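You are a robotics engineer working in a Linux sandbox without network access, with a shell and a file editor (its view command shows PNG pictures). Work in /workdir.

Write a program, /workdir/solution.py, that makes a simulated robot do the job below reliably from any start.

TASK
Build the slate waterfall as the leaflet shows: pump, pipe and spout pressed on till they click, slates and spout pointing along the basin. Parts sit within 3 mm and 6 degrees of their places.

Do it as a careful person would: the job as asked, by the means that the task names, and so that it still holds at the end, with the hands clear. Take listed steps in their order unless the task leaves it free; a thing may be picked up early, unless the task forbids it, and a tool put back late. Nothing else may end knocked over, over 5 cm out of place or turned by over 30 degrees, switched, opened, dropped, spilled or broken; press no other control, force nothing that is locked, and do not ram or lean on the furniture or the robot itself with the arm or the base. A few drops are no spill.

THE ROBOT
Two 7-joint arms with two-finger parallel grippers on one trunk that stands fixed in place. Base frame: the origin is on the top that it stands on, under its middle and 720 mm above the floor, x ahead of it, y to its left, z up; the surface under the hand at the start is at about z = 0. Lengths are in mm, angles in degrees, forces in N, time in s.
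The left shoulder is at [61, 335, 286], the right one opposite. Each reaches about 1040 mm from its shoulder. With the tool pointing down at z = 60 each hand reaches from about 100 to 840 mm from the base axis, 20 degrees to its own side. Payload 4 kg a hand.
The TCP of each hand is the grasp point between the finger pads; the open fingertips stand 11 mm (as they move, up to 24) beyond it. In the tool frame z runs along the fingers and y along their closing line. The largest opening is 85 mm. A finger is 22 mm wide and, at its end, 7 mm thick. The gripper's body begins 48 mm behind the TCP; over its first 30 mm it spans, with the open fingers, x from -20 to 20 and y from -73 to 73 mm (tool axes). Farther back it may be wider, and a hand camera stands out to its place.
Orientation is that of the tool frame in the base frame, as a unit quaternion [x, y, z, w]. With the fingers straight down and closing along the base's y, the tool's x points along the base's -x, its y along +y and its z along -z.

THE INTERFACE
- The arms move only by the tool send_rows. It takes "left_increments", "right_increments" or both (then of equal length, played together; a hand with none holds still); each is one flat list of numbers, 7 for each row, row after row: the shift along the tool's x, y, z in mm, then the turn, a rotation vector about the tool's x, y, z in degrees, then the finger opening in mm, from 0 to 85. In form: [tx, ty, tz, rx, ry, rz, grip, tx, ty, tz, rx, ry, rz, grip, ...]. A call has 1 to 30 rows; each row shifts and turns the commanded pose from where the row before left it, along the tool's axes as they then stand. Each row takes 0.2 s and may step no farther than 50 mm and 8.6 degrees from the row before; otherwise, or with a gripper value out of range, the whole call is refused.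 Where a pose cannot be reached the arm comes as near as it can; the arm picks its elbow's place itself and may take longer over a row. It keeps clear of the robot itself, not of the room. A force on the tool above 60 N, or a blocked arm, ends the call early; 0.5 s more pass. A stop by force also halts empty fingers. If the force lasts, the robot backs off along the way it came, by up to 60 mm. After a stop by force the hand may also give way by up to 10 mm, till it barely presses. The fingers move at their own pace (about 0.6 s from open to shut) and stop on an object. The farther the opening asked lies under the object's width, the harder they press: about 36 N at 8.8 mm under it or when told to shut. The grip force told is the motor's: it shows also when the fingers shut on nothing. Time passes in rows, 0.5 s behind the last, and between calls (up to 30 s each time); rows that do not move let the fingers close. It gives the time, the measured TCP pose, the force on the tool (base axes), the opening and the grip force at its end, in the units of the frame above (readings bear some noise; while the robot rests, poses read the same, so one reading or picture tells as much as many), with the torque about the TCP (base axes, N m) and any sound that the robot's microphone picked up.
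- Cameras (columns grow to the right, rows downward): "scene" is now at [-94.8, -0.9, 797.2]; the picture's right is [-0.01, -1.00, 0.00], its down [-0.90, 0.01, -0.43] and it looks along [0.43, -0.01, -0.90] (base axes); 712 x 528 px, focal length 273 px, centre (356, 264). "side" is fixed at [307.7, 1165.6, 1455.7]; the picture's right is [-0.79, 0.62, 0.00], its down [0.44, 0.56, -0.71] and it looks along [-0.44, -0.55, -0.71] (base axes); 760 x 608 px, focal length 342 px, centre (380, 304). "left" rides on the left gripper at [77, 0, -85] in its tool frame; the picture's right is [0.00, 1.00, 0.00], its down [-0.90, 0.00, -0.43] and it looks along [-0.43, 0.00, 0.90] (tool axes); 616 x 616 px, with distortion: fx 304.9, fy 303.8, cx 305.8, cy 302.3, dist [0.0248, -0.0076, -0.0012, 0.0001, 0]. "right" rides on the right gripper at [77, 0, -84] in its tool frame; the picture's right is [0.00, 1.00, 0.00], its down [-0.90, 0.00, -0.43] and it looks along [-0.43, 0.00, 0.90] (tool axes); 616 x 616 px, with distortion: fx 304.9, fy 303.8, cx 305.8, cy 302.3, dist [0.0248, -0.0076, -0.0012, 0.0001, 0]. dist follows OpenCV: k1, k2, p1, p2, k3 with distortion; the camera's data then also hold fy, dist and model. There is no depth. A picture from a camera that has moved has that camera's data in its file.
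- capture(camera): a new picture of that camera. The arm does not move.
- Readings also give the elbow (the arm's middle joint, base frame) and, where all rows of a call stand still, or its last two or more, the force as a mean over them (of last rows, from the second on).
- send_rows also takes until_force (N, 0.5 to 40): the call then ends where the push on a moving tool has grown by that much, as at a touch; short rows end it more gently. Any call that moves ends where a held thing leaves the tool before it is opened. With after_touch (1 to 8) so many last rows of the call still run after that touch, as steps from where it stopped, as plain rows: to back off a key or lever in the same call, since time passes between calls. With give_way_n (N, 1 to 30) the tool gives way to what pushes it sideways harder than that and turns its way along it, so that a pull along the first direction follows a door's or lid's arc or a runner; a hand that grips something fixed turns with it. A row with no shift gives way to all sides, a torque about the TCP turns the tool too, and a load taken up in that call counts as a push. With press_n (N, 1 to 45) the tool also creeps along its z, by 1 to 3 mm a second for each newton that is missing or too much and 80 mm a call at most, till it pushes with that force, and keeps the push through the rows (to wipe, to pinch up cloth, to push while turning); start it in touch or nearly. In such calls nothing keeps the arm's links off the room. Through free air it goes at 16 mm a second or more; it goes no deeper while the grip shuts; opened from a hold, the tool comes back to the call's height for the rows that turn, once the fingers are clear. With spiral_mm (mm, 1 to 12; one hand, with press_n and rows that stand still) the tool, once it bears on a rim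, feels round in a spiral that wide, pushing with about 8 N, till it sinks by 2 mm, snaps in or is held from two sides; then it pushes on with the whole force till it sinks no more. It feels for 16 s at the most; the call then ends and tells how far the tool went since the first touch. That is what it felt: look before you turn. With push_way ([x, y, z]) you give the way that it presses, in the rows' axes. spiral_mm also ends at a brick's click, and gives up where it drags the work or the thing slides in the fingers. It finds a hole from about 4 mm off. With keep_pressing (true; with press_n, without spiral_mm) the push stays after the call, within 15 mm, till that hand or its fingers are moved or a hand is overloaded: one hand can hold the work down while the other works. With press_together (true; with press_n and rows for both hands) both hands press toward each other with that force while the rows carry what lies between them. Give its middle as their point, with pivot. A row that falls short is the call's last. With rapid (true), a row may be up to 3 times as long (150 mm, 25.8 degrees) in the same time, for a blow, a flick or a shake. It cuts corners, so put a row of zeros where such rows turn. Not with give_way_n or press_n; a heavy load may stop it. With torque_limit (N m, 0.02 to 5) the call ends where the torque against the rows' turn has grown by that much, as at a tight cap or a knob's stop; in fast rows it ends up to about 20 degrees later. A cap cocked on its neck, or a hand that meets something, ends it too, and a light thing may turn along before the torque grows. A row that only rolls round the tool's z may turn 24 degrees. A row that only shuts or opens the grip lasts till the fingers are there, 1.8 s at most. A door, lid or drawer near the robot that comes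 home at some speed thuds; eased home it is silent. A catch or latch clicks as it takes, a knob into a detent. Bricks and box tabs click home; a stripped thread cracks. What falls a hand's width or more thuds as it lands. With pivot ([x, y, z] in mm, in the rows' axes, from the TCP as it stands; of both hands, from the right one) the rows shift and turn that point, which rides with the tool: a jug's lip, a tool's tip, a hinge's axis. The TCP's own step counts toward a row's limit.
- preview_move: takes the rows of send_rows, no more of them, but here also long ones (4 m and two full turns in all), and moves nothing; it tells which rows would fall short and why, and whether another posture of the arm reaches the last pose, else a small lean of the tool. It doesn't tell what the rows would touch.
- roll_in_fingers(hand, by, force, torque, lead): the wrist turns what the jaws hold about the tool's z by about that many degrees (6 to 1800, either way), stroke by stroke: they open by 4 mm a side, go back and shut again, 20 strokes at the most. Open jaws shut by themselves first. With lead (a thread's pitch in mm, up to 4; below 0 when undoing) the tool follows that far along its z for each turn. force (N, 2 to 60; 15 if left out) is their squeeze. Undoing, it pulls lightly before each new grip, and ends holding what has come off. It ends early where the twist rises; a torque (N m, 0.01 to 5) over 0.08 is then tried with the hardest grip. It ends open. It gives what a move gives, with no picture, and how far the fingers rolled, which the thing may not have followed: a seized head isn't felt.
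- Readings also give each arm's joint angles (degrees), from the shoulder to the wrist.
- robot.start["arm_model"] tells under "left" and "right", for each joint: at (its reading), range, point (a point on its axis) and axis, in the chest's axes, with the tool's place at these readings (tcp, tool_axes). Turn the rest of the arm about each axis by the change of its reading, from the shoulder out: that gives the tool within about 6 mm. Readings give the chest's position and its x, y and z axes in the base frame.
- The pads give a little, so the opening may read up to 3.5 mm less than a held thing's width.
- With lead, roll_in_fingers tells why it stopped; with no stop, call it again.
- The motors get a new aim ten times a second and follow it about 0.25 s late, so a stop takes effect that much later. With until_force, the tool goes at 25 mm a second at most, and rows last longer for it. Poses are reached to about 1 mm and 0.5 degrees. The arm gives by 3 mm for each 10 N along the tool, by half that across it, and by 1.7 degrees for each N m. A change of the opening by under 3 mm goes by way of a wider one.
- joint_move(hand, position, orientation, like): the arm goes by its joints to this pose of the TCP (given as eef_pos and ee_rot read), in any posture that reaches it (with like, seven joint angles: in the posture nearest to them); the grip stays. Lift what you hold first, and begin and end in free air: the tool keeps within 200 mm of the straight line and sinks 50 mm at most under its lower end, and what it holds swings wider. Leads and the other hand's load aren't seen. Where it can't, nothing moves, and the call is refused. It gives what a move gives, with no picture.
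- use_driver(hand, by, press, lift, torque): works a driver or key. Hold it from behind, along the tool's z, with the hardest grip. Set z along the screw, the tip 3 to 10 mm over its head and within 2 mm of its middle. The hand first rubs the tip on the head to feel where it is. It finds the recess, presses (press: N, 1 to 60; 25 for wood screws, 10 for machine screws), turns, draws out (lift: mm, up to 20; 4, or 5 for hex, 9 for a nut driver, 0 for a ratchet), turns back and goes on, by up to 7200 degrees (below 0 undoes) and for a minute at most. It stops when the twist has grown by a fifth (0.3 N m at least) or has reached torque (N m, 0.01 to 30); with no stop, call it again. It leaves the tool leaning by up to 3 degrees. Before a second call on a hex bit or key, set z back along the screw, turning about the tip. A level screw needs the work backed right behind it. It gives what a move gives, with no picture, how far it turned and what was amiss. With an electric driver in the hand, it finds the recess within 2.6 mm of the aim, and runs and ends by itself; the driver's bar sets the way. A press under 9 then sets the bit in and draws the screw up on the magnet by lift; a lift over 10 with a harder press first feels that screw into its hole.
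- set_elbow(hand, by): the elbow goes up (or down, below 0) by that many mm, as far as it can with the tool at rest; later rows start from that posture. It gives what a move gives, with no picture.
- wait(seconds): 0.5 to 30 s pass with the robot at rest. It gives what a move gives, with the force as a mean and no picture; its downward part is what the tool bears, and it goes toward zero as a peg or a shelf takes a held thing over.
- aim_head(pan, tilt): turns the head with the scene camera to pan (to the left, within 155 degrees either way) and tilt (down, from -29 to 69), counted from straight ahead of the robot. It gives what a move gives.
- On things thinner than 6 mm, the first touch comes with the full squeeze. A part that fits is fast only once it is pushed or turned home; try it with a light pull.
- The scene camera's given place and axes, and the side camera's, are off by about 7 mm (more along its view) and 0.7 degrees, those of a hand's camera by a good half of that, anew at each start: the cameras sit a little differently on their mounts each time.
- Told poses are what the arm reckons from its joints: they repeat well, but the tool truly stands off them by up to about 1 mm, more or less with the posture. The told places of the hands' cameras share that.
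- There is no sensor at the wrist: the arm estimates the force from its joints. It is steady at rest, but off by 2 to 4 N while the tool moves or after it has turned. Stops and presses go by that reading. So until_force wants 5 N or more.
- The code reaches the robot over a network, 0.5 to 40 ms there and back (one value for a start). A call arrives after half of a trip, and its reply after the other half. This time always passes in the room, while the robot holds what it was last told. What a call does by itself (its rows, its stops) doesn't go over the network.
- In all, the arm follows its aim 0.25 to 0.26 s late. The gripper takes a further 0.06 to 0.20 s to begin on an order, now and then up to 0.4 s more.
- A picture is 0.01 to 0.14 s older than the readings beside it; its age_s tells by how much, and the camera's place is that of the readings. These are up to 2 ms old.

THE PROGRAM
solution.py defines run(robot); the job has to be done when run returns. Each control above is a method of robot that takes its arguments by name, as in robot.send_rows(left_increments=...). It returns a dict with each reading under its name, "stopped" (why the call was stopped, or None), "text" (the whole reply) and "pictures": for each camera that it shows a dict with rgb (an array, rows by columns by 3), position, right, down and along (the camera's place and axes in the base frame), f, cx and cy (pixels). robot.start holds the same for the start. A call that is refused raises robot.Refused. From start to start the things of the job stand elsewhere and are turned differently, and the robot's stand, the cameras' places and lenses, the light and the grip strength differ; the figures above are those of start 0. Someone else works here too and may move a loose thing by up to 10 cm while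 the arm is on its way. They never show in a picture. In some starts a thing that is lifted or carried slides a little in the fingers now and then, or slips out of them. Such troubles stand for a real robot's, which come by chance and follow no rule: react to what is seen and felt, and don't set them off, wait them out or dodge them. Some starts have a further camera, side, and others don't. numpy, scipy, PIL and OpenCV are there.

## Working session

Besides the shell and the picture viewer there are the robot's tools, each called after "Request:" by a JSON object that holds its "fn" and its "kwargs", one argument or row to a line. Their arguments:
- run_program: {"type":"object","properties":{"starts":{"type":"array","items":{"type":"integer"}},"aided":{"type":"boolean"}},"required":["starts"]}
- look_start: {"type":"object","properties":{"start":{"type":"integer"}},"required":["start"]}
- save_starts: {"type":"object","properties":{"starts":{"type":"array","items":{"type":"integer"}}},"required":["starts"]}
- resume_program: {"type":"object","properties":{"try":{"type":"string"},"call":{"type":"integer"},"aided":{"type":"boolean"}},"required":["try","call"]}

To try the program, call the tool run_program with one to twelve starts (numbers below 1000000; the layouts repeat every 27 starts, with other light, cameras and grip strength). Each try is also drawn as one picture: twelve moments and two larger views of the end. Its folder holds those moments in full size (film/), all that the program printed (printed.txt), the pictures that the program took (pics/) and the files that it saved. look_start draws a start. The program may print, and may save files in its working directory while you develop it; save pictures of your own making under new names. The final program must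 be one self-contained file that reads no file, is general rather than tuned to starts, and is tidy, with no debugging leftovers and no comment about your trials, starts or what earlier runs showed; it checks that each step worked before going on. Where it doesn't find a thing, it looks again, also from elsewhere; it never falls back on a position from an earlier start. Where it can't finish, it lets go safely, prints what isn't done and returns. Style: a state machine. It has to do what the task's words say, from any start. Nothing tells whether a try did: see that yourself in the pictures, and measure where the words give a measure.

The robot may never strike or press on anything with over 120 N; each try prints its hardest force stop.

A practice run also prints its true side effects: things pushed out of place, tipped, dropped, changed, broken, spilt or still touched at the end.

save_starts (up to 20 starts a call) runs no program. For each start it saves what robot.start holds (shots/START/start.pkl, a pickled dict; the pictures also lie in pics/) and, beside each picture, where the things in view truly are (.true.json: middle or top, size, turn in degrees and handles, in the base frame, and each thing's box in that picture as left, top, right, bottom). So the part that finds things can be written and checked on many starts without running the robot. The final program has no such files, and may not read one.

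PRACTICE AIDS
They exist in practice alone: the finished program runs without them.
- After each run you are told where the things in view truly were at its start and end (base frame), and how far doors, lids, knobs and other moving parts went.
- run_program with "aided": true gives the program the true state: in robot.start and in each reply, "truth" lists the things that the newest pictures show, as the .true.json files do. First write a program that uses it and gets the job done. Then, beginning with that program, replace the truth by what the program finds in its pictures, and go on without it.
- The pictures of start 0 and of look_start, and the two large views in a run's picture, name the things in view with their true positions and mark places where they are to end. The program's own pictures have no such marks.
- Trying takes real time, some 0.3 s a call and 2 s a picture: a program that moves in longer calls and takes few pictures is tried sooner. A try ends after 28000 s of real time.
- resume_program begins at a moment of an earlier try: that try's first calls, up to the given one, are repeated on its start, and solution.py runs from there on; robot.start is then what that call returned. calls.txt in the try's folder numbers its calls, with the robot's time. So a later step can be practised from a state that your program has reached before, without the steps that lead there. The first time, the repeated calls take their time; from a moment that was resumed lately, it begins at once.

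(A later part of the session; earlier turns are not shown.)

```bash
cd /workdir; cat src/40_kin.py src/50_arm.py src/60_plan.py
```

```text
# ---------------------------------------------------------------- kinematics and clearance

class Chain:
    """The kinematics of one arm; every method works on many postures at once."""

    def __init__(self, model, chest):
        self.at = np.array(model["at"], float)
        self.low, self.high = np.array(model["range"], float).T + [[3.0], [-3.0]]
        self.points = carry(chest, model["point"])
        self.axes = unit(np.array(model["axis"]) @ chest[:3, :3].T)
        self.cross = np.array([np.cross(np.eye(3), axis) for axis in self.axes])
        self.tool = shift(*carry(chest, model["tcp"]))
        axes = chest[:3, :3] @ np.array(model["tool_axes"]).T
        self.tool[:3, :3] = Rotation.from_matrix(axes).as_matrix()
        self.shoulder = self.points[1]

    def forward(self, joints):
        """Tool poses, joint points and joint axes."""
        angles = np.radians(np.atleast_2d(joints) - self.at)
        count = len(angles)
        rotation, offset = np.tile(np.eye(3), (count, 1, 1)), np.zeros((count, 3))
        points, axes = np.empty((count, 7, 3)), np.empty((count, 7, 3))
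        for i, cross in enumerate(self.cross):
            points[:, i] = rotation @ self.points[i] + offset
            axes[:, i] = rotation @ self.axes[i]
            angle = angles[:, i, None, None]
            rotation = rotation @ (np.eye(3) + np.sin(angle) * cross + (1 - np.cos(angle)) * (cross @ cross))
            offset = points[:, i] - rotation @ self.points[i]
        tools = np.tile(np.eye(4), (count, 1, 1))
        tools[:, :3, :3], tools[:, :3, 3] = rotation, offset
        return tools @ self.tool, points, axes

    def solve(self, targets, seeds, elbow_turn=None, rounds=30):
        """Joint angles for the target poses, and which of them were reached."""
        targets, joints = np.asarray(targets), np.array(seeds, float)
        lever = 300.0
        for round_ in range(rounds + 1):
            tools, points, axes = self.forward(joints)
            miss = Rotation.from_matrix(targets[:, :3, :3] @ tools[:, :3, :3].transpose(0, 2, 1)).as_rotvec()
            error = np.c_[(targets[:, :3, 3] - tools[:, :3, 3]) / lever, miss]
            size = length(error)
            if round_ == rounds or (elbow_turn is None and size.max() < 1e-4):
                return joints, size < 2e-3
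            columns = np.concatenate([np.cross(axes, tools[:, None, :3, 3] - points) / lever, axes], axis=2)
            pull = np.zeros_like(joints)
            if elbow_turn is not None:
                pull[:, 2] = np.radians(np.clip(elbow_turn - joints[:, 2], -15, 15)) * (round_ < rounds - 5)
            error = error * np.minimum(1, 0.6 / np.maximum(size, 1e-9))[:, None]
            error -= np.einsum("njk,nj->nk", columns, pull)
            damping = (1e-4 + 0.03 * np.minimum(size, 1))[:, None, None] * np.eye(6)
            step = columns @ np.linalg.solve(columns.transpose(0, 2, 1) @ columns + damping, error[..., None])
            joints = np.clip(joints + np.degrees(step[..., 0] + pull), self.low, self.high)

    def postures(self, targets, elbow_turn=0.0, bend=60.0):
        """Elbow-up postures for the target poses, and which of them were reached."""
        targets = np.asarray(targets)
        seeds = np.tile([0.0, 25.0, elbow_turn, 100.0, 0.0, bend, 0.0], (len(targets), 1))
        wrist = targets[:, :3, 3] - targets[:, :3, 2] * length(self.points[5] - self.tool[:3, 3]) - self.shoulder
        seeds[:, 0] = np.degrees(np.arctan2(wrist[:, 1], wrist[:, 0])) * np.sign(self.axes[0, 2])
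        tools, _, axes = self.forward(seeds)
        rest = Rotation.from_matrix(targets[:, :3, :3] @ tools[:, :3, :3].transpose(0, 2, 1)).as_quat()
        seeds[:, 6] = wrap(2 * np.degrees(np.arctan2(np.sum(rest[:, :3] * axes[:, 6], axis=1), rest[:, 3])))
        return self.solve(targets, np.clip(seeds, self.low, self.high), elbow_turn)


class Boxes:
    """Obstacles, each a pose with its lowest and highest corner."""

    def __init__(self, boxes):
        self.into = np.array([inverse(pose @ shift(*(np.add(low, high) / 2))) for pose, low, high in boxes])
        self.half = np.array([np.subtract(high, low) / 2 for _, low, high in boxes])

    def clearance(self, centres, radii):
        """For each set of balls (sets x balls x 3), the least distance to any box."""
        flat = centres.reshape(-1, 3).astype(np.float32)
        nearest = np.full(len(flat), np.inf, np.float32)
        for into, half in zip(self.into.astype(np.float32), self.half.astype(np.float32)):
            x, y, z = np.abs(into[:3, :3] @ flat.T + into[:3, 3:]) - half[:, None]
            outside = np.sqrt(np.maximum(x, 0) ** 2 + np.maximum(y, 0) ** 2 + np.maximum(z, 0) ** 2)
            np.minimum(nearest, outside + np.minimum(np.maximum(np.maximum(x, y), z), 0), out=nearest)
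        return (nearest.reshape(centres.shape[:-1]) - radii).min(axis=-1)


def top_of(boxes, points):
    """The height of the highest of the upright boxes under or over each point."""
    top = np.full(points.shape[:-1], -1000.0)
    for pose, low, high in boxes:
        local = carry(inverse(pose), points)[..., :2]
        within = np.all((local >= low[:2]) & (local <= high[:2]), axis=-1)
        top[within] = np.maximum(top[within], pose[2, 3] + high[2])
    return top


def fingertip(opening):
    """How far the fingertips stand beyond the grasp point."""
    return float(np.sqrt(57.15 ** 2 - (opening / 2 - 5.3) ** 2) - 32.4)


def hand_balls(opening):
    """Balls (x, y, z, radius) that fill the gripper and its camera, in the tool frame."""
    tip, inner = fingertip(opening), opening / 2
    finger = (grid((-9, -4.5, 0, 4.5, 9), (inner + 1.5, inner + 6), (tip - 1.5,), 1.5)
              + grid((-7.3, 0, 7.3), (inner + 3.7,), tip - np.arange(6, 36, 7), 3.7)
              + grid((-3.5, 3.5), (inner + 9,), tip - np.arange(12, 40, 8), 4.5))
    for y, z in np.linspace((inner + 12, tip - 47), (16, -80), 4):
        finger += grid((-11, 0, 11), (y,), (z,), 8.5)
    for y, z in np.linspace((inner + 24, tip - 52), (56 + opening / 10, -63 - 0.29 * opening), 4):
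        finger += grid((-6, 6), (y,), (z,), 8.5)
    finger = np.array(finger + grid((0,), (40,), (-82,), 14))
    body = (grid((-8, 8), (-10, 10), (-59, -76), 12) + grid((-22, 22), (-18, 18), (-97,), 15)
            + grid((0,), (0,), (-118, -140), 40) + grid((-45,), (-8, 8), (-96, -112), 16)
            + grid((53,), (0,), (-110,), 17) + grid((81,), (-8, 8), (-99,), 19) + grid((58,), (-26, 0, 26), (-155,), 27))
    return np.vstack([finger, finger * [1, -1, 1, 1], body])


def hand_solids(opening):
    """The corners of the convex pieces of the gripper that its own camera sees, in the tool frame."""
    tip, inner = fingertip(opening), opening / 2
    knuckle = block(-19, 19, inner + 3, inner + 33, tip - 58, tip - 42)
    finger = [block(-11, 11, inner, inner + 8, tip - 38, tip), block(-8, 8, inner + 2, inner + 14, tip - 45, tip - 6),
              np.vstack([knuckle, block(-14, 14, inner + 2, inner + 20, tip - 45, tip - 37), block(-20, 20, 6, 75, -85, -75)])]
    return finger + [piece * [1, -1, 1] for piece in finger] + [np.vstack([oblong(-15, 15, -22, 22, -48), oblong(-32, 32, -35, 35, -84)])]


def placed_balls(poses, balls):
    poses = np.asarray(poses)
    return balls[:, :3] @ poses[:, :3, :3].transpose(0, 2, 1) + poses[:, None, :3, 3], balls[:, 3]


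def arm_balls(points, axes):
    """Centres and radii of balls that fill the links between the given joints."""
    centres, radii = [], []
    for a, b, shares, radius in ((1, 3, np.linspace(0.2, 0.88, 6), 54), (3, 5, np.linspace(0.17, 0.85, 5), 52),
                                 (5, 6, np.linspace(0.25, 1, 4), 42)):
        centres += [points[:, a] + share * (points[:, b] - points[:, a]) for share in shares]
        radii += [radius] * len(shares)
    for joint, offset, radius in ((3, 30, 56), (5, 20, 45)):
        centres += [points[:, joint] + side * offset * axes[:, joint] for side in (-1, 1)]
        radii += [radius] * 2
    return np.stack(centres, axis=1), np.array(radii, float)


def beam(start, end, radius):
    """A box around the line from start to end."""
    span = end - start
    return shift(*start) @ swing(Z_AXIS, span + 1e-6), (-radius,) * 3, (radius, radius, length(span) + radius)


# ---------------------------------------------------------------- moving an arm

class Setback(Exception):
    """A step did not work out; the state machine takes stock and tries again."""


class Arm:
    """One arm: its readings, straight moves, planned moves and pictures."""

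    def __init__(self, name, robot, readings):
        self.name, self.robot, self.readings = name, robot, readings
        chest = shift(*readings["chest position"])
        chest[:3, :3] = np.array(readings["chest axes"]).T
        self.chain = Chain(readings["arm_model"][name], chest)
        self.mount = Mount()
        self.camera = inverse(self.pose) @ View(readings["pictures"][name], self.mount).told
        self.rest = self.joints     # the posture that it waits in while the other arm works
        self.clicks = 0             # the joints that were heard to snap shut, less those that came apart
        self.opening = 85.0
        self.load = None            # the part in the fingers
        self.hold = None            # its fit in the tool frame
        self.held_width = 0.0

    def reading(self, key):
        return np.array(self.readings[f"{self.name}_{key}"], float)

    @property
    def pose(self):
        pose = shift(*self.reading("eef_pos"))
        pose[:3, :3] = Rotation.from_quat(self.reading("ee_rot")).as_matrix()
        return pose

    @property
    def joints(self):
        return self.reading("joint angles")

    @property
    def width(self):
        return float(self.reading("width"))

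    def balls(self):
        """Balls that fill the hand and what it holds."""
        if self.load is None:
            return hand_balls(self.opening)
        load = self.load.balls()
        return np.vstack([hand_balls(self.width), np.c_[carry(self.hold.pose, load[:, :3]), load[:, 3]]])

    def body(self):
        """The arm at rest, as an obstacle for the other one."""
        tools, points, _ = self.chain.forward(self.rest)
        links = [beam(points[0, a], points[0, b], 60) for a, b in ((1, 3), (3, 5), (5, 6))]
        return links + [(tools[0], (-60, -80, -180), (105, 80, 25))]

    def solids(self):
        """The corners of convex pieces that hide from another camera what the arm hides."""
        tools, points, _ = self.chain.forward(self.joints)
        joints = [self.chain.shoulder * [1, 1, 0], *points[0, [1, 3, 5]], carry(tools[0], (0, 0, -110))]
        links = [np.vstack([a + 52 * SIGHT_LINES, b + 52 * SIGHT_LINES]) for a, b in zip(joints, joints[1:])]
        return links + [carry(tools[0], piece) for piece in (*hand_solids(self.width), block(30, 100, -50, 50, -180, -85))]

    def note(self, reply):
        self.readings.update(reply)
        for line in reply["text"].splitlines():
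            if line.startswith("heard:"):
                self.clicks += len(re.findall("snap|click", line)) - line.count("pop")
        if self.load is not None:
            self.load.pose = self.pose @ self.hold.pose
            if self.width < self.held_width - 7:
                part, self.load = self.load, None
                raise Setback(f"the {part.name} slipped out of the fingers")
        return reply

    def holding_at(self, pose):
        """The tool's pose that puts the load at the given one."""
        return pose @ inverse(self.hold.pose)

    def play(self, rows, **options):
        for first in range(0, len(rows), 30):
            flat = [float(value) for row in rows[first:first + 30] for value in (*row, self.opening)]
            reply = self.note(self.robot.send_rows(**{f"{self.name}_increments": flat}, **options))
            if reply["stopped"]:
                break
        return reply

    def slide(self, target, pace=25.0, **options):
        """Moves in a straight line, by `pace` mm a row at the most."""
        start = self.pose
        distance, angle = gap(start, target)
        count = int(max(distance / pace, angle / 6)) + 1
        poses = [between(start, target, i / count) for i in range(count + 1)]
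        steps = [inverse(a) @ b for a, b in zip(poses, poses[1:])]
        return self.play([(*step[:3, 3], *turn_vector(step)) for step in steps], **options)

    def settle_at(self, target, pace=25.0):
        """Moves to the target through free air and takes out what the arm falls short by."""
        for _ in range(3):
            reply = self.slide(target, pace)
            distance, angle = gap(self.pose, target)
            if reply["stopped"] or (distance < 0.35 and angle < 0.25):
                break
        return reply

    def set_fingers(self, opening):
        self.opening = float(np.clip(opening, 0, 85))
        return self.play([np.zeros(6)])

    def swing_to(self, joints):
        tool = self.chain.forward(joints)[0][0]
        return self.note(self.robot.joint_move(hand=self.name, position=tool[:3, 3].tolist(), like=joints.tolist(),
                                               orientation=Rotation.from_matrix(tool[:3, :3]).as_quat().tolist()))


class Space:
    """What one arm has to keep clear of, and the postures and routes that do so."""

    def __init__(self, arm, boxes):
        self.arm, self.chain = arm, arm.chain
        foot = beam(self.chain.shoulder * [1, 1, 0], self.chain.shoulder, 52)
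        self.for_links, self.for_hand = Boxes(boxes), Boxes(boxes + [foot])

    def hand_room(self, tools, balls):
        return self.for_hand.clearance(*placed_balls(tools, balls))

    def link_room(self, joints, balls):
        """Clearance of the links from the surroundings, and of the hand from its own upper arm."""
        tools, points, axes = self.chain.forward(joints)
        centres, radii = placed_balls(tools, balls)
        shoulder, upper = points[:, None, 1], points[:, None, 3] - points[:, None, 1]
        share = np.clip(np.sum((centres - shoulder) * upper, axis=2) / np.sum(upper * upper, axis=2), 0, 1)
        own = (length(centres - shoulder - share[..., None] * upper) - radii - 75).min(axis=1)
        return np.minimum(self.for_links.clearance(*arm_balls(points, axes)), own)

    def room(self, joints, balls):
        return np.minimum(self.hand_room(self.chain.forward(joints)[0], balls), self.link_room(joints, balls))

    def reach(self, tracks, balls):
        """For each track of tool poses: the posture to begin it in, and the strain of following it."""
        tracks = np.asarray(tracks)
        first, strain = np.zeros((len(tracks), 7)), np.full(len(tracks), np.inf)
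        for elbow_turn, bend in ((0, 60), (0, -40), (35, 60), (-35, 60)):
            open_ = np.flatnonzero(np.isinf(strain))
            if not len(open_):
                break
            joints, good = self.chain.postures(tracks[open_, 0], elbow_turn, bend)
            first[open_], worst = joints, np.zeros(len(open_))
            for k in range(tracks.shape[1]):
                before = joints
                joints, reached = self.chain.solve(tracks[open_, k], before, rounds=10)
                room = self.link_room(joints, balls)
                slack = np.minimum(joints - self.chain.low, self.chain.high - joints).min(axis=1)
                good &= reached & (room > 4) & (np.abs(joints - before).max(axis=1) < 40) & (joints[:, 3] > 14)
                worst = np.maximum(worst, np.clip(1 - slack / 8, 0, 1) + np.clip(1 - room / 20, 0, 1)
                                   + np.clip(2 - joints[:, 3] / 20, 0, 2) + np.clip(1 - np.abs(joints[:, 5]) / 15, 0, 1))
            strain[open_[good]] = worst[good] + abs(elbow_turn) / 70
        return first, strain

    def route(self, goal, margin=14.0):
        """The postures to pass through on the way to the goal, or None."""
        start, balls = self.arm.joints, self.arm.balls()
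        end_room = np.minimum(self.room([start, goal], balls) - 1.5, margin)
        end_points = self.chain.forward([start, goal])[0][:, :3, 3]

        def clear(joints):
            tools = self.chain.forward(joints)[0]
            needed = (end_room + 0.15 * length(tools[:, None, :3, 3] - end_points)).min(axis=1)
            return self.room(joints, balls) >= np.minimum(needed, margin), tools[:, :3, 3]

        def passable(a, b):
            travel = np.abs(b - a) @ [12, 12, 9, 9, 5, 6, 2]
            free, points = clear(np.linspace(a, b, int(travel / 25) + 3))
            stray = length(points - np.linspace(points[0], points[-1], len(points))).max()
            return free.all() and stray < 150 and points[:, 2].min() > points[[0, -1], 2].min() - 35

        if passable(start, goal):
            return [goal]
        nodes = self.waypoints(start, goal)
        nodes = np.vstack([start, goal, nodes[clear(nodes)[0]]])
        points = self.chain.forward(nodes)[0][:, :3, 3]
        costs = np.abs(nodes[:, None] - nodes).max(axis=2) + length(points[:, None] - points) / 8 + 25
        passed = set()
        for _ in range(500):
            previous = dijkstra(costs, indices=1, return_predecessors=True)[1]
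            if previous[0] < 0:
                break
            path = [0]
            while path[-1] != 1:
                path.append(previous[path[-1]])
            for a, b in zip(path, path[1:]):
                if (a, b) not in passed and not passable(nodes[a], nodes[b]):
                    costs[a, b] = costs[b, a] = np.inf
                    break
                passed.add((a, b))
            else:
                return list(nodes[path[1:]])
        return None

    def waypoints(self, start, goal):
        """Postures above the ends and along the way between them, some drawn in toward the robot."""
        seeds, targets = [], []
        for share in (0, 0.25, 0.5, 0.75, 1):
            joints = start + share * (goal - start)
            tool = self.chain.forward(joints)[0][0]
            sideways = [(0, 0), (70, 0), (-70, 0), (0, 70), (0, -70), (-150, 0)]
            for rise, (x, y) in itertools.product((-40, 0, 35, 75, 120, 170), sideways):
                seeds.append(joints)
                targets.append(shift(x, y, rise) @ tool)
        return self.chain.solve(targets, seeds, rounds=12)[0]


# ---------------------------------------------------------------- choosing a grip

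@dataclass(order=True)
class Transfer:
    """One way to take a part from where it lies, such that it can be brought to a goal."""
    cost: float
    arm: Arm = field(compare=False)
    tool: np.ndarray = field(compare=False)     # in the part's frame
    width: float = field(compare=False)
    opening: float = field(compare=False)
    joints: np.ndarray = field(compare=False)   # the posture to begin in


LIFT = 45.0                     # how far a part is raised straight up before it is carried
RELEASE = 9.0                   # how much wider than a part the fingers open to let it go


def tightness(room):
    """The cost of a clearance: nothing when ample, infinite when there is none."""
    return np.where(room > 0.7, 3 * np.clip(1 - room / 6, 0, 1) ** 2 + np.clip(0.5 - room / 24, 0, 1), np.inf)


def back_off(part, grip):
    """How far the tool has to draw back along its axis till the fingertips are clear of the part."""
    corners = np.vstack([block(*np.ravel(box, "F")) for box in part.boxes])
    nearest = carry(inverse(grip.tool), corners)[:, 2].min()
    return float(np.clip(fingertip(grip.width) - nearest + 14, 40, 85))


def cheapest_tracks(space, tracks, costs, balls):
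    """For each grip (first axis), the cheapest of its tracks (second axis): index, posture and cost."""
    joints, costs = np.zeros((*costs.shape, 7)), costs.copy()
    open_ = np.isfinite(costs)
    if open_.any():
        joints[open_], strain = space.reach(tracks[open_], balls)
        costs[open_] += strain + (joints[open_][:, 6] / 200) ** 2
    best, rows = costs.argmin(axis=1), np.arange(len(costs))
    return best, joints[rows, best], costs[rows, best]


def pick_options(space, part, choices):
    """For each grip: the best twin and opening to take the part with, the posture before it and the cost."""
    tracks, costs, openings = [], [], []
    for grip in choices:
        tools = part.pose @ np.array(part.twins) @ grip.tool
        away = back_off(part, grip)
        track = np.stack([tools @ shift(z=-away), tools @ shift(z=-away / 2), tools, shift(z=LIFT) @ tools], axis=1)
        cost = [tightness(space.hand_room(track.reshape(-1, 4, 4), hand_balls(grip.width + spare)).reshape(-1, 4).min(axis=1))
                + extra for spare, extra in ((18, 0), (8, 0.7))]
        tracks.append(track)
        costs.append(np.min(cost, axis=0) + 3 * (1 + tools[:, 2, 2]) ** 2)
        openings.append(grip.width + np.where(cost[0] <= cost[1], 18, 8))
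    best, joints, costs = cheapest_tracks(space, np.array(tracks), np.array(costs), hand_balls(60))
    return best, np.array(openings)[np.arange(len(best)), best], joints, costs


def place_options(space, part, goals, height, choices):
    """For each grip: the best of the goals to lower the part onto from that height, the posture and the cost."""
    tracks, costs = [], []
    for grip in choices:
        tools = np.array(goals) @ grip.tool
        track = np.stack([shift(z=height * share) @ tools for share in (1, 0.66, 0.33, 0)]
                         + [tools @ shift(z=-back_off(part, grip))], axis=1)
        room = space.hand_room(track.reshape(-1, 4, 4), hand_balls(grip.width + RELEASE))
        tracks.append(track)
        costs.append(tightness(room.reshape(-1, 5).min(axis=1)))
    return cheapest_tracks(space, np.array(tracks), np.array(costs), hand_balls(60))


def clears_palm(part, grip):
    balls = hand_balls(grip.width)
    return Boxes([(np.eye(4), *box) for box in part.boxes]).clearance(*placed_balls([grip.tool], balls[balls[:, 2] < -40]))[0] > 0


def best_transfer(spaces, part, goals, height, choices):
    """The best way, with any of the arms and grips, to bring the part to one of the goals; or None."""
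    choices, found = sorted((grip for grip in choices if clears_palm(part, grip)), key=lambda grip: grip.cost), []
    for first, space in itertools.product(range(0, len(choices), 5), spaces):
        batch = choices[first:first + 5]
        if found and min(found).cost < batch[0].cost + 0.3:
            break
        picks = [pick for pick in zip(batch, *pick_options(space, part, batch)) if np.isfinite(pick[-1])]
        place_costs = place_options(space, part, goals, height, [pick[0] for pick in picks])[2] if picks else ()
        found += [Transfer(cost + more, space.arm, part.twins[twin] @ grip.tool, grip.width, opening, joints)
                  for (grip, twin, opening, joints, cost), more in zip(picks, place_costs) if np.isfinite(more)]
    return min(found, default=None)
```

```bash
cd /workdir; cat src/35_fit.py src/37_find.py
```

```text
# ---------------------------------------------------------------- fitting shapes to pictures

@dataclass
class Matches:
    """Edge points of a shape in one picture, each with the picture's edge nearest to it."""
    local: np.ndarray           # the points in the camera's frame
    slope: np.ndarray           # pixels that a point moves across its edge for each mm along the camera's axes
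    offset: np.ndarray          # pixels from the point to the picture's edge
    quality: np.ndarray
    weight: np.ndarray

    def trust(self, tolerance):
        return self.weight * self.quality * np.clip(1 - (self.offset / tolerance) ** 2, 0, 1) ** 2

    def jacobian(self, frame):
        """Change of the points' places with a small twist of the shape in a frame (given in the camera's)."""
        slope, points = self.slope @ frame[:3, :3], carry(inverse(frame), self.local)
        return np.c_[slope, np.radians(np.cross(points, slope))]


@dataclass(order=True)
class Fit:
    score: float                # the share of the expected edges that the pictures show
    pose: np.ndarray = field(compare=False)


FREE, LEVEL = (30,) * 6, (30, 30, 30, 0.01, 0.01, 30)


def match_edges(shape, pose, view, reach, others=()):
    """Looks for the shape's edges within `reach` pixels of where the pose puts them."""
    relative = inverse(view.pose) @ pose
    index, outline = shape.seen_from(inverse(relative)[:3, 3])
    local = carry(relative, shape.points[index])
    colours = shape.colours[shape.solid_of[index]]
    keep = view.shows(view.pixels(local)) & (local[:, 2] > 25) & shape.sharp[index]
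    for other, other_pose in others:
        into = inverse(other_pose) @ view.pose
        keep[keep] = ~other.hides(carry(into, local[keep]), into[:3, 3], 0.7)
    if keep.sum() < 3:
        return None
    index, outline, local, colours = index[keep], outline[keep], local[keep], colours[keep]
    pixels = view.pixels(local)
    motion = np.stack([view.pixels(local + 0.1 * axis) - pixels for axis in np.eye(3)], axis=-1) / 0.1
    along = np.einsum("nij,nj->ni", motion, shape.tangents[index] @ relative[:3, :3].T)
    across = unit(along[:, ::-1] * [1, -1])
    across *= np.sign(np.einsum("ni,nij,nj->n", across, motion, shape.outward[index] @ relative[:3, :3].T))[:, None]

    steps = np.arange(-reach - 3, reach + 3.1, 0.5)
    spots = pixels[:, None] + steps[:, None] * across[:, None]
    profile = np.mean([sample(view.rgb, spots + side * unit(along)[:, None]) for side in (-1.2, 0, 1.2)], axis=0)
    change = ndimage.gaussian_filter1d(profile, 1.4, axis=1, order=1) * 2
    steep = length(change)
    contrast = length(change / (ndimage.uniform_filter1d(profile, 7, axis=1) + 20))
    quality = contrast ** 2 / (contrast ** 2 + 0.05 ** 2)
    share = np.zeros_like(steep)
    for colour in set(colours):
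        share[colours == colour] = sample(view.share(colour), spots[colours == colour]) / 255
    inside, outside = np.roll(share, 4, axis=1), np.roll(share, -5, axis=1)
    own = np.clip(2.5 * np.maximum(inside, np.roll(share, 6, axis=1)), 0, 1)
    quality *= 0.35 + 0.65 * own
    merit = quality * np.sqrt(contrast) * (1 - 0.6 * outside * outline[:, None]) * np.exp(-(steps / reach) ** 2)
    merit *= (steep >= np.roll(steep, 1, axis=1)) & (steep > np.roll(steep, -1, axis=1)) & (np.abs(steps) <= reach)
    rows, best = np.arange(len(index)), merit.argmax(axis=1)
    before, peak, after = (steep[rows, best + k] for k in (-1, 0, 1))
    offset = steps[best] + 0.25 * np.clip((after - before) / np.maximum(2 * peak - before - after, 1e-6), -1, 1)
    return Matches(local, np.einsum("ni,nij->nj", across, motion), offset, quality[rows, best] * (merit[rows, best] > 0),
                   shape.spans[index] * length(along))


def fit_edges(shape, pose, views, reaches=(6, 4, 3, 2, 2), others=(), frame=None, spread=FREE, expected=None):
    """Moves the pose till the shape's edges lie on those of the pictures.

    It is held to the expected pose (or the given one) by `spread`: mm along and degrees about the frame's axes.
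    """
    frame = shift(*carry(pose, shape.middle)) if frame is None else frame
    expected = pose if expected is None else expected
    stiffness = np.diag(np.asarray(spread, float) ** -2.0)
    for reach in (*reaches, None):
        found = [(view, match_edges(shape, pose, view, reach or 2, others)) for view in views]
        found = [(view, matches) for view, matches in found if matches is not None]
        if reach is None or not found:
            extent = sum(matches.weight.sum() for _, matches in found)
            return Fit(float(sum(matches.trust(2.5).sum() for _, matches in found) / max(extent, 60)), pose)
        jacobian = np.vstack([matches.jacobian(inverse(view.pose) @ frame) for view, matches in found])
        offset = np.concatenate([matches.offset for _, matches in found])
        weight = np.concatenate([matches.weight * matches.quality for _, matches in found])
        drift = inverse(frame) @ pose @ inverse(expected) @ frame
        step = robust_step(jacobian, offset, weight, reach, stiffness, np.r_[drift[:3, 3], turn_vector(drift)])
        pose = frame @ twist(step) @ inverse(frame) @ pose


def robust_step(jacobian, offset, weight, reach, stiffness, drift):
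    """The step that best explains the offsets, with stray ones left out."""
    step = np.zeros(len(drift))
    for scale in np.geomspace(reach, max(0.5, reach / 5), 5):
        trust = 0.015 * weight / (1 + ((offset - jacobian @ step) / scale) ** 2) ** 1.5
        step = np.linalg.solve(jacobian.T * trust @ jacobian + stiffness, jacobian.T @ (trust * offset) - stiffness @ drift)
    return step


def fit_held(shape, hold, tool, view, others):
    """How the shape sits between the fingers (in the tool frame), given how it sat when last seen or when taken."""
    def fit_from(pose, reaches, spread):
        fit = fit_edges(shape, tool @ pose, [view], reaches, others, tool @ shift(z=12), spread, tool @ hold.pose)
        return Fit(fit.score, inverse(tool) @ fit.pose)

    fresh = hold.score == 1
    kept = fit_from(hold.pose, (6, 4, 3, 2), (2, 1.5, 1.5, 1, 3, 2)) if fresh else fit_from(hold.pose, (3, 2), (0.4,) * 6)
    if kept.score > 0.92 * hold.score:
        return kept
    starts = [about((0, 0, 12), turn(Y_AXIS, angle)) @ shift(z=drop) @ hold.pose
              for drop, angle in ((0, 0), (5, 0), (10, 0), (-5, 0), (0, 7), (0, -7), (6, 7), (6, -7))]
    moved = max(fit_from(pose, (12, 8, 6, 4, 3, 2), (8, 1, 10, 1.5, 15, 3)) for pose in starts)
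    return moved if moved.score > kept.score + 0.05 else kept


def align_mount(mount, shape, views, poses):
    """Sets the mount so that the poses at which single views show a level shape agree. Gives that pose and the misfit."""
    points = shape.points[shape.sharp][::5]
    seen = [view.project(carry(pose, points)) for view, pose in zip(views, poses)]
    shown = [view.shows(pixels) for view, pixels in zip(views, seen)]

    def misfit(unknowns):
        mount.error = twist(unknowns[4:])
        moved = carry(levelled(poses[0]) @ shift(*unknowns[:3]) @ turn(Z_AXIS, unknowns[3]), points)
        offsets = [(view.project(moved) - pixels)[mask].ravel() / np.sqrt(mask.sum())
                   for view, pixels, mask in zip(views, seen, shown)]
        return np.concatenate([*offsets, unknowns[4:] / [15, 15, 30, 2, 2, 2]])

    unknowns = least_squares(misfit, np.zeros(10)).x
    return levelled(poses[0]) @ shift(*unknowns[:3]) @ turn(Z_AXIS, unknowns[3]), length(misfit(unknowns)) / len(views) ** 0.5


# ---------------------------------------------------------------- finding things

GROUND_STEP = 5
UNSEEN = 0.35                   # what a hidden piece of an outline counts for, between a wrong one (0) and a right one (1)
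UPRIGHT_TURNS = spins(36)
ANY_TURNS = tuple(spin @ swing(up, Z_AXIS) for up in sphere_points(40) for spin in spins(10))


def find_board(view):
    """The board's pose, but for a half turn, from a picture of the whole bench; and how plainly it shows."""
    step, half = 5.0, 170
    origin = view.on_level(view.centre, 0)[0]
    xs, ys = np.meshgrid(*[np.arange(-half, half + 1) * step] * 2)
    pixels = view.project(origin + np.stack([xs, ys, 0 * xs], axis=-1))
    light = cv2.GaussianBlur(sample(view.log_colours() @ np.float32([0, 2.5, -1.5]), pixels), (0, 0), 1.3)
    light[~view.shows(pixels)] = np.nan
    best = 0.0, None
    for angle in np.arange(-90, 90, 1.5):
        turned = cv2.warpAffine(light, cv2.getRotationMatrix2D((half, half), angle, 1), light.shape, borderValue=np.nan)
        slopes = np.nan_to_num(np.gradient(turned))
        squares = slopes * slopes
        along_y, along_x = np.tanh(slopes / 0.08) * (squares / (squares.sum(axis=0) + 1e-6)) ** 2
        for level in range(-170, 171, 10):
            scale = view.eye[2] / (view.eye[2] - level)
            a, b = (round(size * scale / step) for size in BOARD[1][:2])
            sides, ends = cv2.blur(along_y, (2 * a + 1, 1))[:, a:-a], cv2.blur(along_x, (1, 2 * b + 1))[b:-b]
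            scores = (sides[:-2 * b] - sides[2 * b:]) / 3 + (ends[:, :-2 * a] - ends[:, 2 * a:]) / 6
            _, score, _, (column, row) = cv2.minMaxLoc(scores)
            if score > best[0]:
                middle = origin + carry(turn(Z_AXIS, angle), step * np.array([column + a - half, row + b - half, 0]))
                best = score, shift(*(view.eye + (middle - view.eye) / scale)) @ turn(Z_AXIS, angle)
    return best[1], best[0]


def board_colour(views, board):
    """How the pictures render the bare board: the yellower half of its top, with stray colours left out."""
    spots = carry(board, np.array(grid(range(-400, 341, 10), range(-120, 121, 10), (0,), 0))[:, :3])
    logs = []
    for view in views:
        pixels = view.project(spots)
        logs.append(sample(view.log_colours(), pixels[None])[0][view.shows(pixels)])
    logs = np.vstack(logs)
    tones = (logs @ TO_TONES)[:, :2]
    chosen = tones.sum(axis=1) >= np.median(tones.sum(axis=1))
    for _ in range(3):
        distance = length(tones - np.median(tones[chosen], axis=0))
        chosen = distance <= max(0.07, distance.min())
    return np.median(logs[chosen], axis=0)


def likely_spots(shape, views, ground):
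    """The points over the ground (a grid) where the pictures show a patch of the shape's colour and size, the best first."""
    colour = "leaf" if "leaf" in shape.colours else shape.colours[0]
    points = ground + Z_AXIS * min(np.ptp(shape.corners[:, 2]) / 2, 40)
    total, weight = 0.0, 1e-7
    for view in views:
        pixels = view.project(points)
        nearness = view.shows(pixels) / length(points - view.eye) ** 2
        total += nearness * sample(view.share(colour), pixels) / 255
        weight += nearness
    size = np.median(np.ptp(shape.corners, axis=0)) / GROUND_STEP
    patch = ndimage.white_tophat(total / weight, int(2.5 * size))
    patch = ndimage.gaussian_filter(patch, size / 3) - 0.7 * ndimage.gaussian_filter(patch, size)
    peaks = (patch == ndimage.maximum_filter(patch, int(size) + 7)) & (patch > 0.03)
    return points[peaks][np.argsort(-patch[peaks])]


class Silhouettes:
    """Compares many poses of a shape at once with the patches of its colours in the pictures."""

    def __init__(self, shape, views):
        self.shape, self.views, self.maps = shape, views, []
        colours, self.layers = np.unique(shape.colours, return_inverse=True)
        self.centres = np.array([corners.mean(axis=0) for corners, _ in shape.solids])
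        for view in views:
            maps = np.array([cv2.GaussianBlur(np.minimum(view.share(colour) / np.float32(190), 1), (0, 0), 1.0)
                             for colour in colours])
            maps[:, view.blocked > 0] = maps[:, [0, -1]] = maps[:, :, [0, -1]] = np.nan
            self.maps.append(maps)

    def outline(self, view, poses):
        eyes = np.einsum("nji,nj->ni", poses[:, :3, :3], view.eye - poses[:, :3, 3])
        sights = ((eyes - self.shape.middle) @ SIGHT_LINES.T).argmax(axis=1)
        return [table[sights] for table in self.shape.outlines]

    @staticmethod
    def pixels(view, poses, points):
        """Rows and columns of points given in the shape's frame, a set of them for each pose."""
        relative = inverse(view.pose) @ poses
        local = points.reshape(len(poses), -1, 3) @ relative[:, :3, :3].transpose(0, 2, 1) + relative[:, None, :3, 3]
        pixels = view.pixels(local.reshape(points.shape)).round().astype(int)
        return pixels[..., 1].clip(0, view.height - 1), pixels[..., 0].clip(0, view.width - 1)

    def score(self, poses):
        """How well the shape's colours fill its outline, and nothing beyond it."""
        total = np.zeros(len(poses))
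        for view, maps in zip(self.views, self.maps):
            points, across, solids = self.outline(view, poses)
            probes = np.stack([points - 2 * across, (points + self.centres[solids]) / 2, points + 3 * across], axis=1)
            shares = maps[(self.layers[solids][:, None], *self.pixels(view, poses, probes))]
            total += np.nan_to_num([0.5, 0.5, -1] @ shares, nan=UNSEEN).mean(axis=1)
        return total / len(self.views)

    def improve(self, poses, reach, ground, level):
        """Draws the outlines toward the borders of the patches within reach (mm), and the shape toward the ground."""
        steps, lever = np.linspace(-reach, reach, 8), self.shape.radius
        stiffness = np.tile(np.diag([0.3, 0.3, 0.3, 1e9 if level else 0.3, 1e9 if level else 0.3, 0.3]), (len(poses), 1, 1))
        up = np.c_[poses[:, 2, :3], np.zeros((len(poses), 3))][..., None]
        lowest = (poses[:, 2, :3] @ self.shape.corners.T).min(axis=1) + poses[:, 2, 3]
        stiffness += 0.5 * up @ up.transpose(0, 2, 1)
        pull = 0.5 * up * (ground - lowest)[:, None, None]
        for view, maps in zip(self.views, self.maps):
            points, across, solids = self.outline(view, poses)
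            probes = points[:, :, None] + steps[:, None] * across[:, :, None]
            shares = maps[(self.layers[solids][..., None], *self.pixels(view, poses, probes))]
            drops = np.nan_to_num(-np.diff(shares)).clip(0, 1) ** 2
            jacobian = np.concatenate([across, np.cross(points - self.shape.middle, across) / lever], axis=2)
            stiffness += jacobian.transpose(0, 2, 1) @ (jacobian * drops.sum(axis=2, keepdims=True))
            pull += jacobian.transpose(0, 2, 1) @ (drops @ (steps[1:] + steps[:-1])[:, None] / 2)
        step = np.linalg.solve(stiffness, pull)[..., 0]
        return poses @ placed(Rotation.from_rotvec(step[:, 3:] / lever).as_matrix(), self.shape.middle,
                              self.shape.middle + step[:, :3])


def placed(rotations, point, targets):
    """Poses with these rotations that put the point at the targets."""
    poses = np.tile(np.eye(4), (len(rotations), 1, 1))
    poses[:, :3, :3], poses[:, :3, 3] = rotations, targets - rotations @ point
    return poses


def search_poses(silhouettes, spot, floor, level):
    """Likely poses of a shape that shows at the spot and rests at the floor's height, the best first."""
    shape, eye = silhouettes.shape, silhouettes.views[0].eye
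    rotations = np.array(UPRIGHT_TURNS if level else UPRIGHT_TURNS + ANY_TURNS)[:, :3, :3]
    heights = floor + (rotations[:, 2] @ (shape.middle - shape.corners).T).max(axis=1)
    poses = placed(rotations, shape.middle, eye + (spot - eye) * (heights[:, None] - eye[2]) / (spot[2] - eye[2]))
    for reach, survivors in zip(np.geomspace(10 + shape.radius / 4, 4, 9), (400, 150, 90, 60, 40, 30, 30, 30, 30)):
        poses = silhouettes.improve(poses, reach, floor, level)
        poses = poses[np.argsort(-silhouettes.score(poses))[:survivors]]
    return poses[silhouettes.score(poses) > UNSEEN + 0.03]


def clearest(views, spot, radius):
    """The three pictures, at most, that show the room around the spot best."""
    shown = np.array([view.shows(view.project(spot + 0.7 * radius * SIGHT_LINES)).mean() for view in views])
    merit = (shown > 0.4) * shown ** 3 / [length(view.eye - spot) for view in views]
    return [views[i] for i in np.argsort(-merit)[:3] if merit[i] > 0.4 * merit.max()]


def identify(part, views, spot, floor, others=(), plausible=lambda pose: 1.0):
    """The best fit of the part near the spot; its score also tells how well the part's colours fill it."""
    def fit_from(pose):
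        fit = fit_edges(shape, pose, views, (8, 6, 4, 3, 2), others, spread=LEVEL if tilt(pose) < 0.1 else FREE)
        fit.score *= np.sqrt(np.clip(silhouettes.score(fit.pose[None])[0], 0, 1)) * plausible(fit.pose)
        return fit

    shape, nothing = part.shape, Fit(0.0, shift(*spot))
    views = clearest(views, spot, shape.radius)
    if not views:
        return nothing
    silhouettes = Silhouettes(shape, views)
    distinct = list(search_poses(silhouettes, spot, floor, True)[:1])
    for pose in () if part.fitted else search_poses(silhouettes, spot, floor, False):
        if all(part.misplacement(pose, other)[1] > 12 for other in distinct):
            distinct.append(pose)
    best = max(map(fit_from, distinct[:4]), default=nothing)
    if best.score < 0.2:
        return best
    flips = [turn(Z_AXIS, 180), turn(X_AXIS, 180), turn(Y_AXIS, 180), turn(X_AXIS, 90)][:1 if part.fitted else 4]
    best = max(best, *(fit_from(best.pose @ about(shape.middle, flip)) for flip in flips))
    if not part.fitted and tilt(best.pose) < 15:
        level = levelled(best.pose, shape.middle)
        best = max(best, fit_from(level), fit_from(level @ turn(X_AXIS, 0.2)))
    return best


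def calibrate(mount, basin, views, ground):
    """Sets the mount from pictures of the basin from several sides. Gives the basin's pose, or None if they disagree."""
    mount.error, pose = np.eye(4), None
    for spot in likely_spots(basin.shape, views, ground)[:1]:
        fits = [identify(basin, [view], spot, spot[2] - basin.shape.middle[2]) for view in views]
        for _ in range(3):
            good = [(view, fit.pose) for view, fit in zip(views, fits) if fit.score > max(0.45, 0.75 * max(fits).score)]
            if len(good) < 3:
                return None
            pose, misfit = align_mount(mount, basin.shape, *zip(*good))
            fits = [fit_edges(basin.shape, pose, [view], (3, 2, 2), spread=(30, 30, 30, 1, 1, 30)) for view in views]
        mount.calibrated = len(good) > 3 and misfit < 0.8
    for view in views:
        view.blocked = view.covered()
    return pose if mount.calibrated else None
```

```bash
cd /workdir; cat src/70_cell.py
```

```text
# ---------------------------------------------------------------- the robot at the bench

LINE_OF_SIGHT = unit((-0.08, 0, 1))     # through the middle of what the fingers leave of the picture, in the tool frame
VIEWING_TURNS = np.array([side @ turn(Y_AXIS, lean) @ roll @ TOOL_DOWN for lean in (0, 22, 40, 55)
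                          for side in spins(8 if lean else 1) for roll in spins(8)])
SURVEY_POINTS = [(x, -40, 0) for x in (-130, -380, 130, 390)]
SEARCH_POINTS = [(x, y, 0) for y in (-220, 60) for x in (-420, -210, 0, 210, 420)]
MAYBE, LIKELY, SURE = 0.25, 0.42, 0.56  # scores of fits


class Cell:
    """Both arms, the cameras, and what is known of the things around them."""

    def __init__(self, robot):
        self.robot, self.readings = robot, dict(robot.start)
        self.arms = [Arm(name, robot, self.readings) for name in HANDS]
        self.head = Mount()
        self.basin, self.kit = make_basin(), make_kit()
        self.board = None
        self.surveyed = False

    # -- what is where

    def other(self, arm):
        return self.arms[1 - self.arms.index(arm)]

    def arms_for(self, point):
        """The arms whose cameras are calibrated: empty hands first, then the one nearer to the point."""
        return sorted((arm for arm in self.arms if arm.mount.calibrated),
                      key=lambda arm: (arm.load is not None, length(arm.chain.shoulder - point)))

    def things(self, *without):
        """The basin and the parts whose places are known, but for those in a hand."""
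        without += tuple(arm.load for arm in self.arms)
        return [part for part in (self.basin, *self.kit) if part.pose is not None and part not in without]

    def obstacles(self, *without):
        return [box for part in self.things(*without) for box in part.obstacles()]

    def occluders(self, *without):
        return [(part.shape, part.pose) for part in self.things(*without)] + [(RACK_SHAPE, self.board)]

    def space(self, arm, *without):
        boxes = [TRUNK] + self.other(arm).body() + (UNKNOWN_ROOM if self.board is None else furniture(self.board))
        if self.board is not None and not self.surveyed:
            boxes.append((self.board, (-465, -230, 0), (465, 160, 145)))
        return Space(arm, boxes + self.obstacles(*without))

    def room_at(self, point, *without):
        """How far the point is from the known things."""
        return Boxes([TRUNK] + self.obstacles(*without)).clearance(point[None], 0)

    def floor_under(self, points):
        """The height of whatever a loose part at each of the points would be lying on."""
        boxes = [(self.board, *box) for box in SUPPORTS] + self.obstacles(*(part for part in self.kit if not part.fitted))
        return np.maximum(top_of(boxes, points), self.board[2, 3] + BOARD[0][2])

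    def ground(self):
        """A grid of points over the bench."""
        xs, ys = np.meshgrid(np.arange(-480, 541, GROUND_STEP), np.arange(-380, 191, GROUND_STEP))
        points = carry(self.board, np.stack([xs, ys, 0 * xs], axis=-1))
        points[..., 2] = self.floor_under(points)
        return points

    def seats(self, part):
        return [self.basin.pose @ part.seat @ twin for twin in part.twins]

    def free_places(self, part, downward):
        """Poses of the part, with one of the given faces down, on the roomiest spot of the board."""
        boxes = Boxes(self.obstacles(part) + [(self.board, *box) for box in SURROUNDINGS])
        spots = np.array(grid(range(-320, 301, 20), range(-80, 61, 20), (0,), 0))[:, :3]
        room = boxes.clearance(carry(self.board, spots)[:, None], 0)
        spot = spots[np.argmax(np.minimum(room, part.shape.radius + 70) - length(spots * [0.03, 0.2, 0]))]
        rotations = np.array([spin @ swing(face, -Z_AXIS) for face in downward for spin in spins(24)])[:, :3, :3]
        heights = (rotations[:, 2] @ (part.shape.middle - part.shape.corners).T).max(axis=1)
        poses = self.board @ placed(rotations, part.shape.middle, spot + Z_AXIS * heights[:, None])
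        return list(poses[boxes.clearance(*placed_balls(poses, part.balls())) > 4])

    def move_basin(self, pose):
        """Notes a new pose of the basin, and of all that is fitted to it."""
        for part in (self.basin, *self.kit):
            if part.fitted:
                part.pose = pose @ part.seat

    # -- moving

    def travel(self, arm, joints):
        """Takes the arm to a posture by a clear route; tells whether there was one."""
        other = self.other(arm)
        if np.abs(other.joints - other.rest).max() > 3:
            self.park(other)
        route = self.space(arm).route(joints)
        for posture in route or ():
            if arm.swing_to(posture)["stopped"]:
                raise Setback(f"the {arm.name} arm was stopped on its way")
        return route is not None

    def park(self, arm):
        pose = shift(280, arm.chain.shoulder[1], 220) @ turn(Z_AXIS, 180) @ TOOL_DOWN
        if not self.travel(arm, arm.chain.postures([pose])[0][0]):
            raise Setback(f"the {arm.name} arm has no clear way back")
        arm.rest = arm.joints

    # -- looking

    def picture(self, camera, mount):
        robot_itself = [piece for arm in self.arms for piece in arm.solids()]
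        return View(self.robot.capture(camera=camera)["pictures"][camera], mount, robot_itself)

    def look(self, arm):
        """A picture from the hand; it also brings up to date how a load sits in the fingers."""
        view = self.picture(arm.name, arm.mount)
        if arm.load is not None:
            arm.hold = fit_held(arm.load.shape, arm.hold, arm.pose, view, self.occluders())
            arm.load.pose = arm.pose @ arm.hold.pose
            view.in_front += [carry(arm.load.pose, corners) for corners, _ in arm.load.shape.solids]
            view.blocked = view.covered()
        return view

    def look_at(self, arm, point, distance, earlier=(), slant=0.0, rolled=False):
        """A picture of the point from about that far and that slant, and from another side than the earlier ones."""
        farther = np.repeat([1.0, 1.35, 1.9], len(VIEWING_TURNS))
        tools = np.tile(VIEWING_TURNS, (3, 1, 1))
        sights = tools[:, :3, :3] @ LINE_OF_SIGHT
        eyes = point - distance * farther[:, None] * sights
        tools[:, :3, 3] = eyes - tools[:, :3, :3] @ arm.camera[:3, 3]
        costs = ((np.degrees(np.arccos(-sights[:, 2])) - slant) / 22) ** 2 + 4 * (farther - 1)
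        for view in earlier:
            costs += 4 * np.clip(1 - length(sights - unit(point - view.eye)) / 0.5, 0, 1)
            costs += 4 * rolled * np.clip(tools[:, :3, 1] @ view.pose[:3, 0], 0, 1)
        for part in self.things():
            into = inverse(part.pose)
            if length(part.middle - point) > 15:
                costs += 4 * part.shape.hides(carry(into, eyes), carry(into, point), 8)
        space, balls = self.space(arm), arm.balls()
        free = space.hand_room(tools, balls) > 22
        joints, strain = space.reach(tools[free, None], balls)
        costs = costs[free] + strain + np.abs(joints - arm.joints).max(axis=1) / 70
        for index in np.argsort(costs)[:5]:
            if np.isfinite(costs[index]) and self.travel(arm, joints[index]):
                return self.look(arm)
        return None

    def views_of(self, point, distance, count, slant=0.0, arms=None):
        """Pictures of the point, by the first of the arms that can take them."""
        views = []
        for arm in arms or self.arms_for(point):
            while len(views) < count and (view := self.look_at(arm, point, distance, views, slant)):
                views.append(view)
        return views

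    def peek(self, arm, point):
        """Pictures of the point past the load, from side steps of the hand as far apart as will do."""
        here, start, view = arm.pose, arm.joints, self.look(arm)
        steps = np.vstack([ring(radius, 0, sides=12) for radius in (15, 30, 45, 60, 80)])
        space, balls = self.space(arm), arm.balls()
        good = view.shows(view.project(point + ring(9, 0, sides=8) - steps[:, None]), 40).all(axis=1)
        for share in (0.33, 0.66, 1):
            joints, reached = arm.chain.solve([shift(*step * share) @ here for step in steps], [start] * len(steps))
            good &= reached & (space.room(joints, balls) > 5)
        for shape, pose in self.occluders():
            good &= ~shape.hides(carry(inverse(pose), view.eye + steps), carry(inverse(pose), point + 2 * Z_AXIS))
        steps = np.vstack([steps[good], np.zeros(3)])
        baselines = length(np.cross(steps[:, None] - steps, unit(point - view.eye)))
        efforts = np.r_[length(steps[:-1]), 150]
        views = [view]
        for index in set(np.unravel_index(np.argmax(3 * np.minimum(baselines, 60) - efforts - efforts[:, None]), baselines.shape)):
            if steps[index].any():
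                arm.slide(shift(*steps[index]) @ here, 15)
                views.append(self.look(arm))
        return views

    # -- finding

    def plausibility(self, part):
        """Rates poses of a loose part: it neither floats nor sinks into something, and mostly it stands upright."""
        solid = Boxes([(self.board, np.add(low, (0, 0, -100)), high) for low, high in SUPPORTS])
        anything = Boxes(furniture(self.board) + self.obstacles(part))

        def rate(pose):
            points = carry(pose, part.shape.points[part.shape.sharp])
            amiss = max(-solid.clearance(points, 0), anything.clearance(points, 0), 3) - 3
            upright = np.interp(tilt(pose), (0, 0.3, 90), (1, 0.95, 0.9))
            return np.exp(-(amiss / 10) ** 2) * upright * (self.room_at(carry(pose, part.shape.middle), part) > 2)
        return rate

    def sighting(self, part, views, near=(), away_from=()):
        """The likeliest place of the part in the pictures."""
        others, plausible, best = self.occluders(part), self.plausibility(part), Fit(0.0, None)
        spots = [spot for spot in likely_spots(part.shape, views, self.ground())[:20]
                 if self.room_at(spot, part) > 0 and all(length(spot - point) > 50 for point in away_from)] if views else []
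        for spot in [*near, *spots[:6]] if views else ():
            best = max(best, identify(part, views, spot, self.floor_under(spot), others, plausible))
            if best.score > SURE:
                break
        return best

    def note(self, part, pose):
        """Notes where the part is. Of one that looks the same upside down, the top is upward, or else off the board."""
        outward = self.board[:3, 1] * np.sign(self.board[:3, 1] @ (pose[:3, 3] - self.board[:3, 3]))
        upside_down = part.reversible and pose[:3, 2] @ (Z_AXIS + 0.3 * outward) < 0
        part.pose = pose @ about(part.shape.middle, turn(X_AXIS, 180 * upside_down))

    def inspect(self, part, point):
        """Looks for the part from close by the point; tells whether it was found."""
        for _ in range(3):
            fit = self.sighting(part, self.views_of(point, 135 + 1.3 * part.shape.radius, 2, slant=22), near=[point])
            if fit.score < MAYBE:
                break
            before, point = point, carry(fit.pose, part.shape.middle)
            if fit.score > LIKELY and length(point - before) < 45:
                self.note(part, fit.pose)
                return True
        return False

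    def search(self, part, around):
        """Looks all over the bench, beginning around a point; tells whether the part was found."""
        def by_distance(points):
            return sorted(carry(self.board, points), key=lambda point: length(point - around))

        mistaken = []
        for point in [around] + by_distance(SURVEY_POINTS) + by_distance(SEARCH_POINTS):
            fit = self.sighting(part, self.views_of(point, 330, 1), away_from=mistaken)
            if fit.score > (MAYBE + LIKELY) / 2:
                mistaken.append(carry(fit.pose, part.shape.middle))
                if self.inspect(part, mistaken[-1]):
                    return True
        return False

    def track_basin(self, views):
        """Brings the basin's pose up to date; tells whether the pictures show it about where it was."""
        fit = fit_edges(self.basin.shape, self.basin.pose, views, (9, 6, 4, 2, 2), self.occluders(self.basin), spread=LEVEL)
        if fit.score < SURE:
            starts = [self.basin.pose @ shift(*step) for step in ring(9, 0, sides=6)]
            fit = max(fit, *(fit_edges(self.basin.shape, pose, views, (20, 12, 6, 4, 2, 2), self.occluders(self.basin),
                                       spread=(30, 30, 1, 0.01, 0.01, 30)) for pose in starts))
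        if fit.score > LIKELY:
            self.move_basin(fit.pose)
        return fit.score > LIKELY
```

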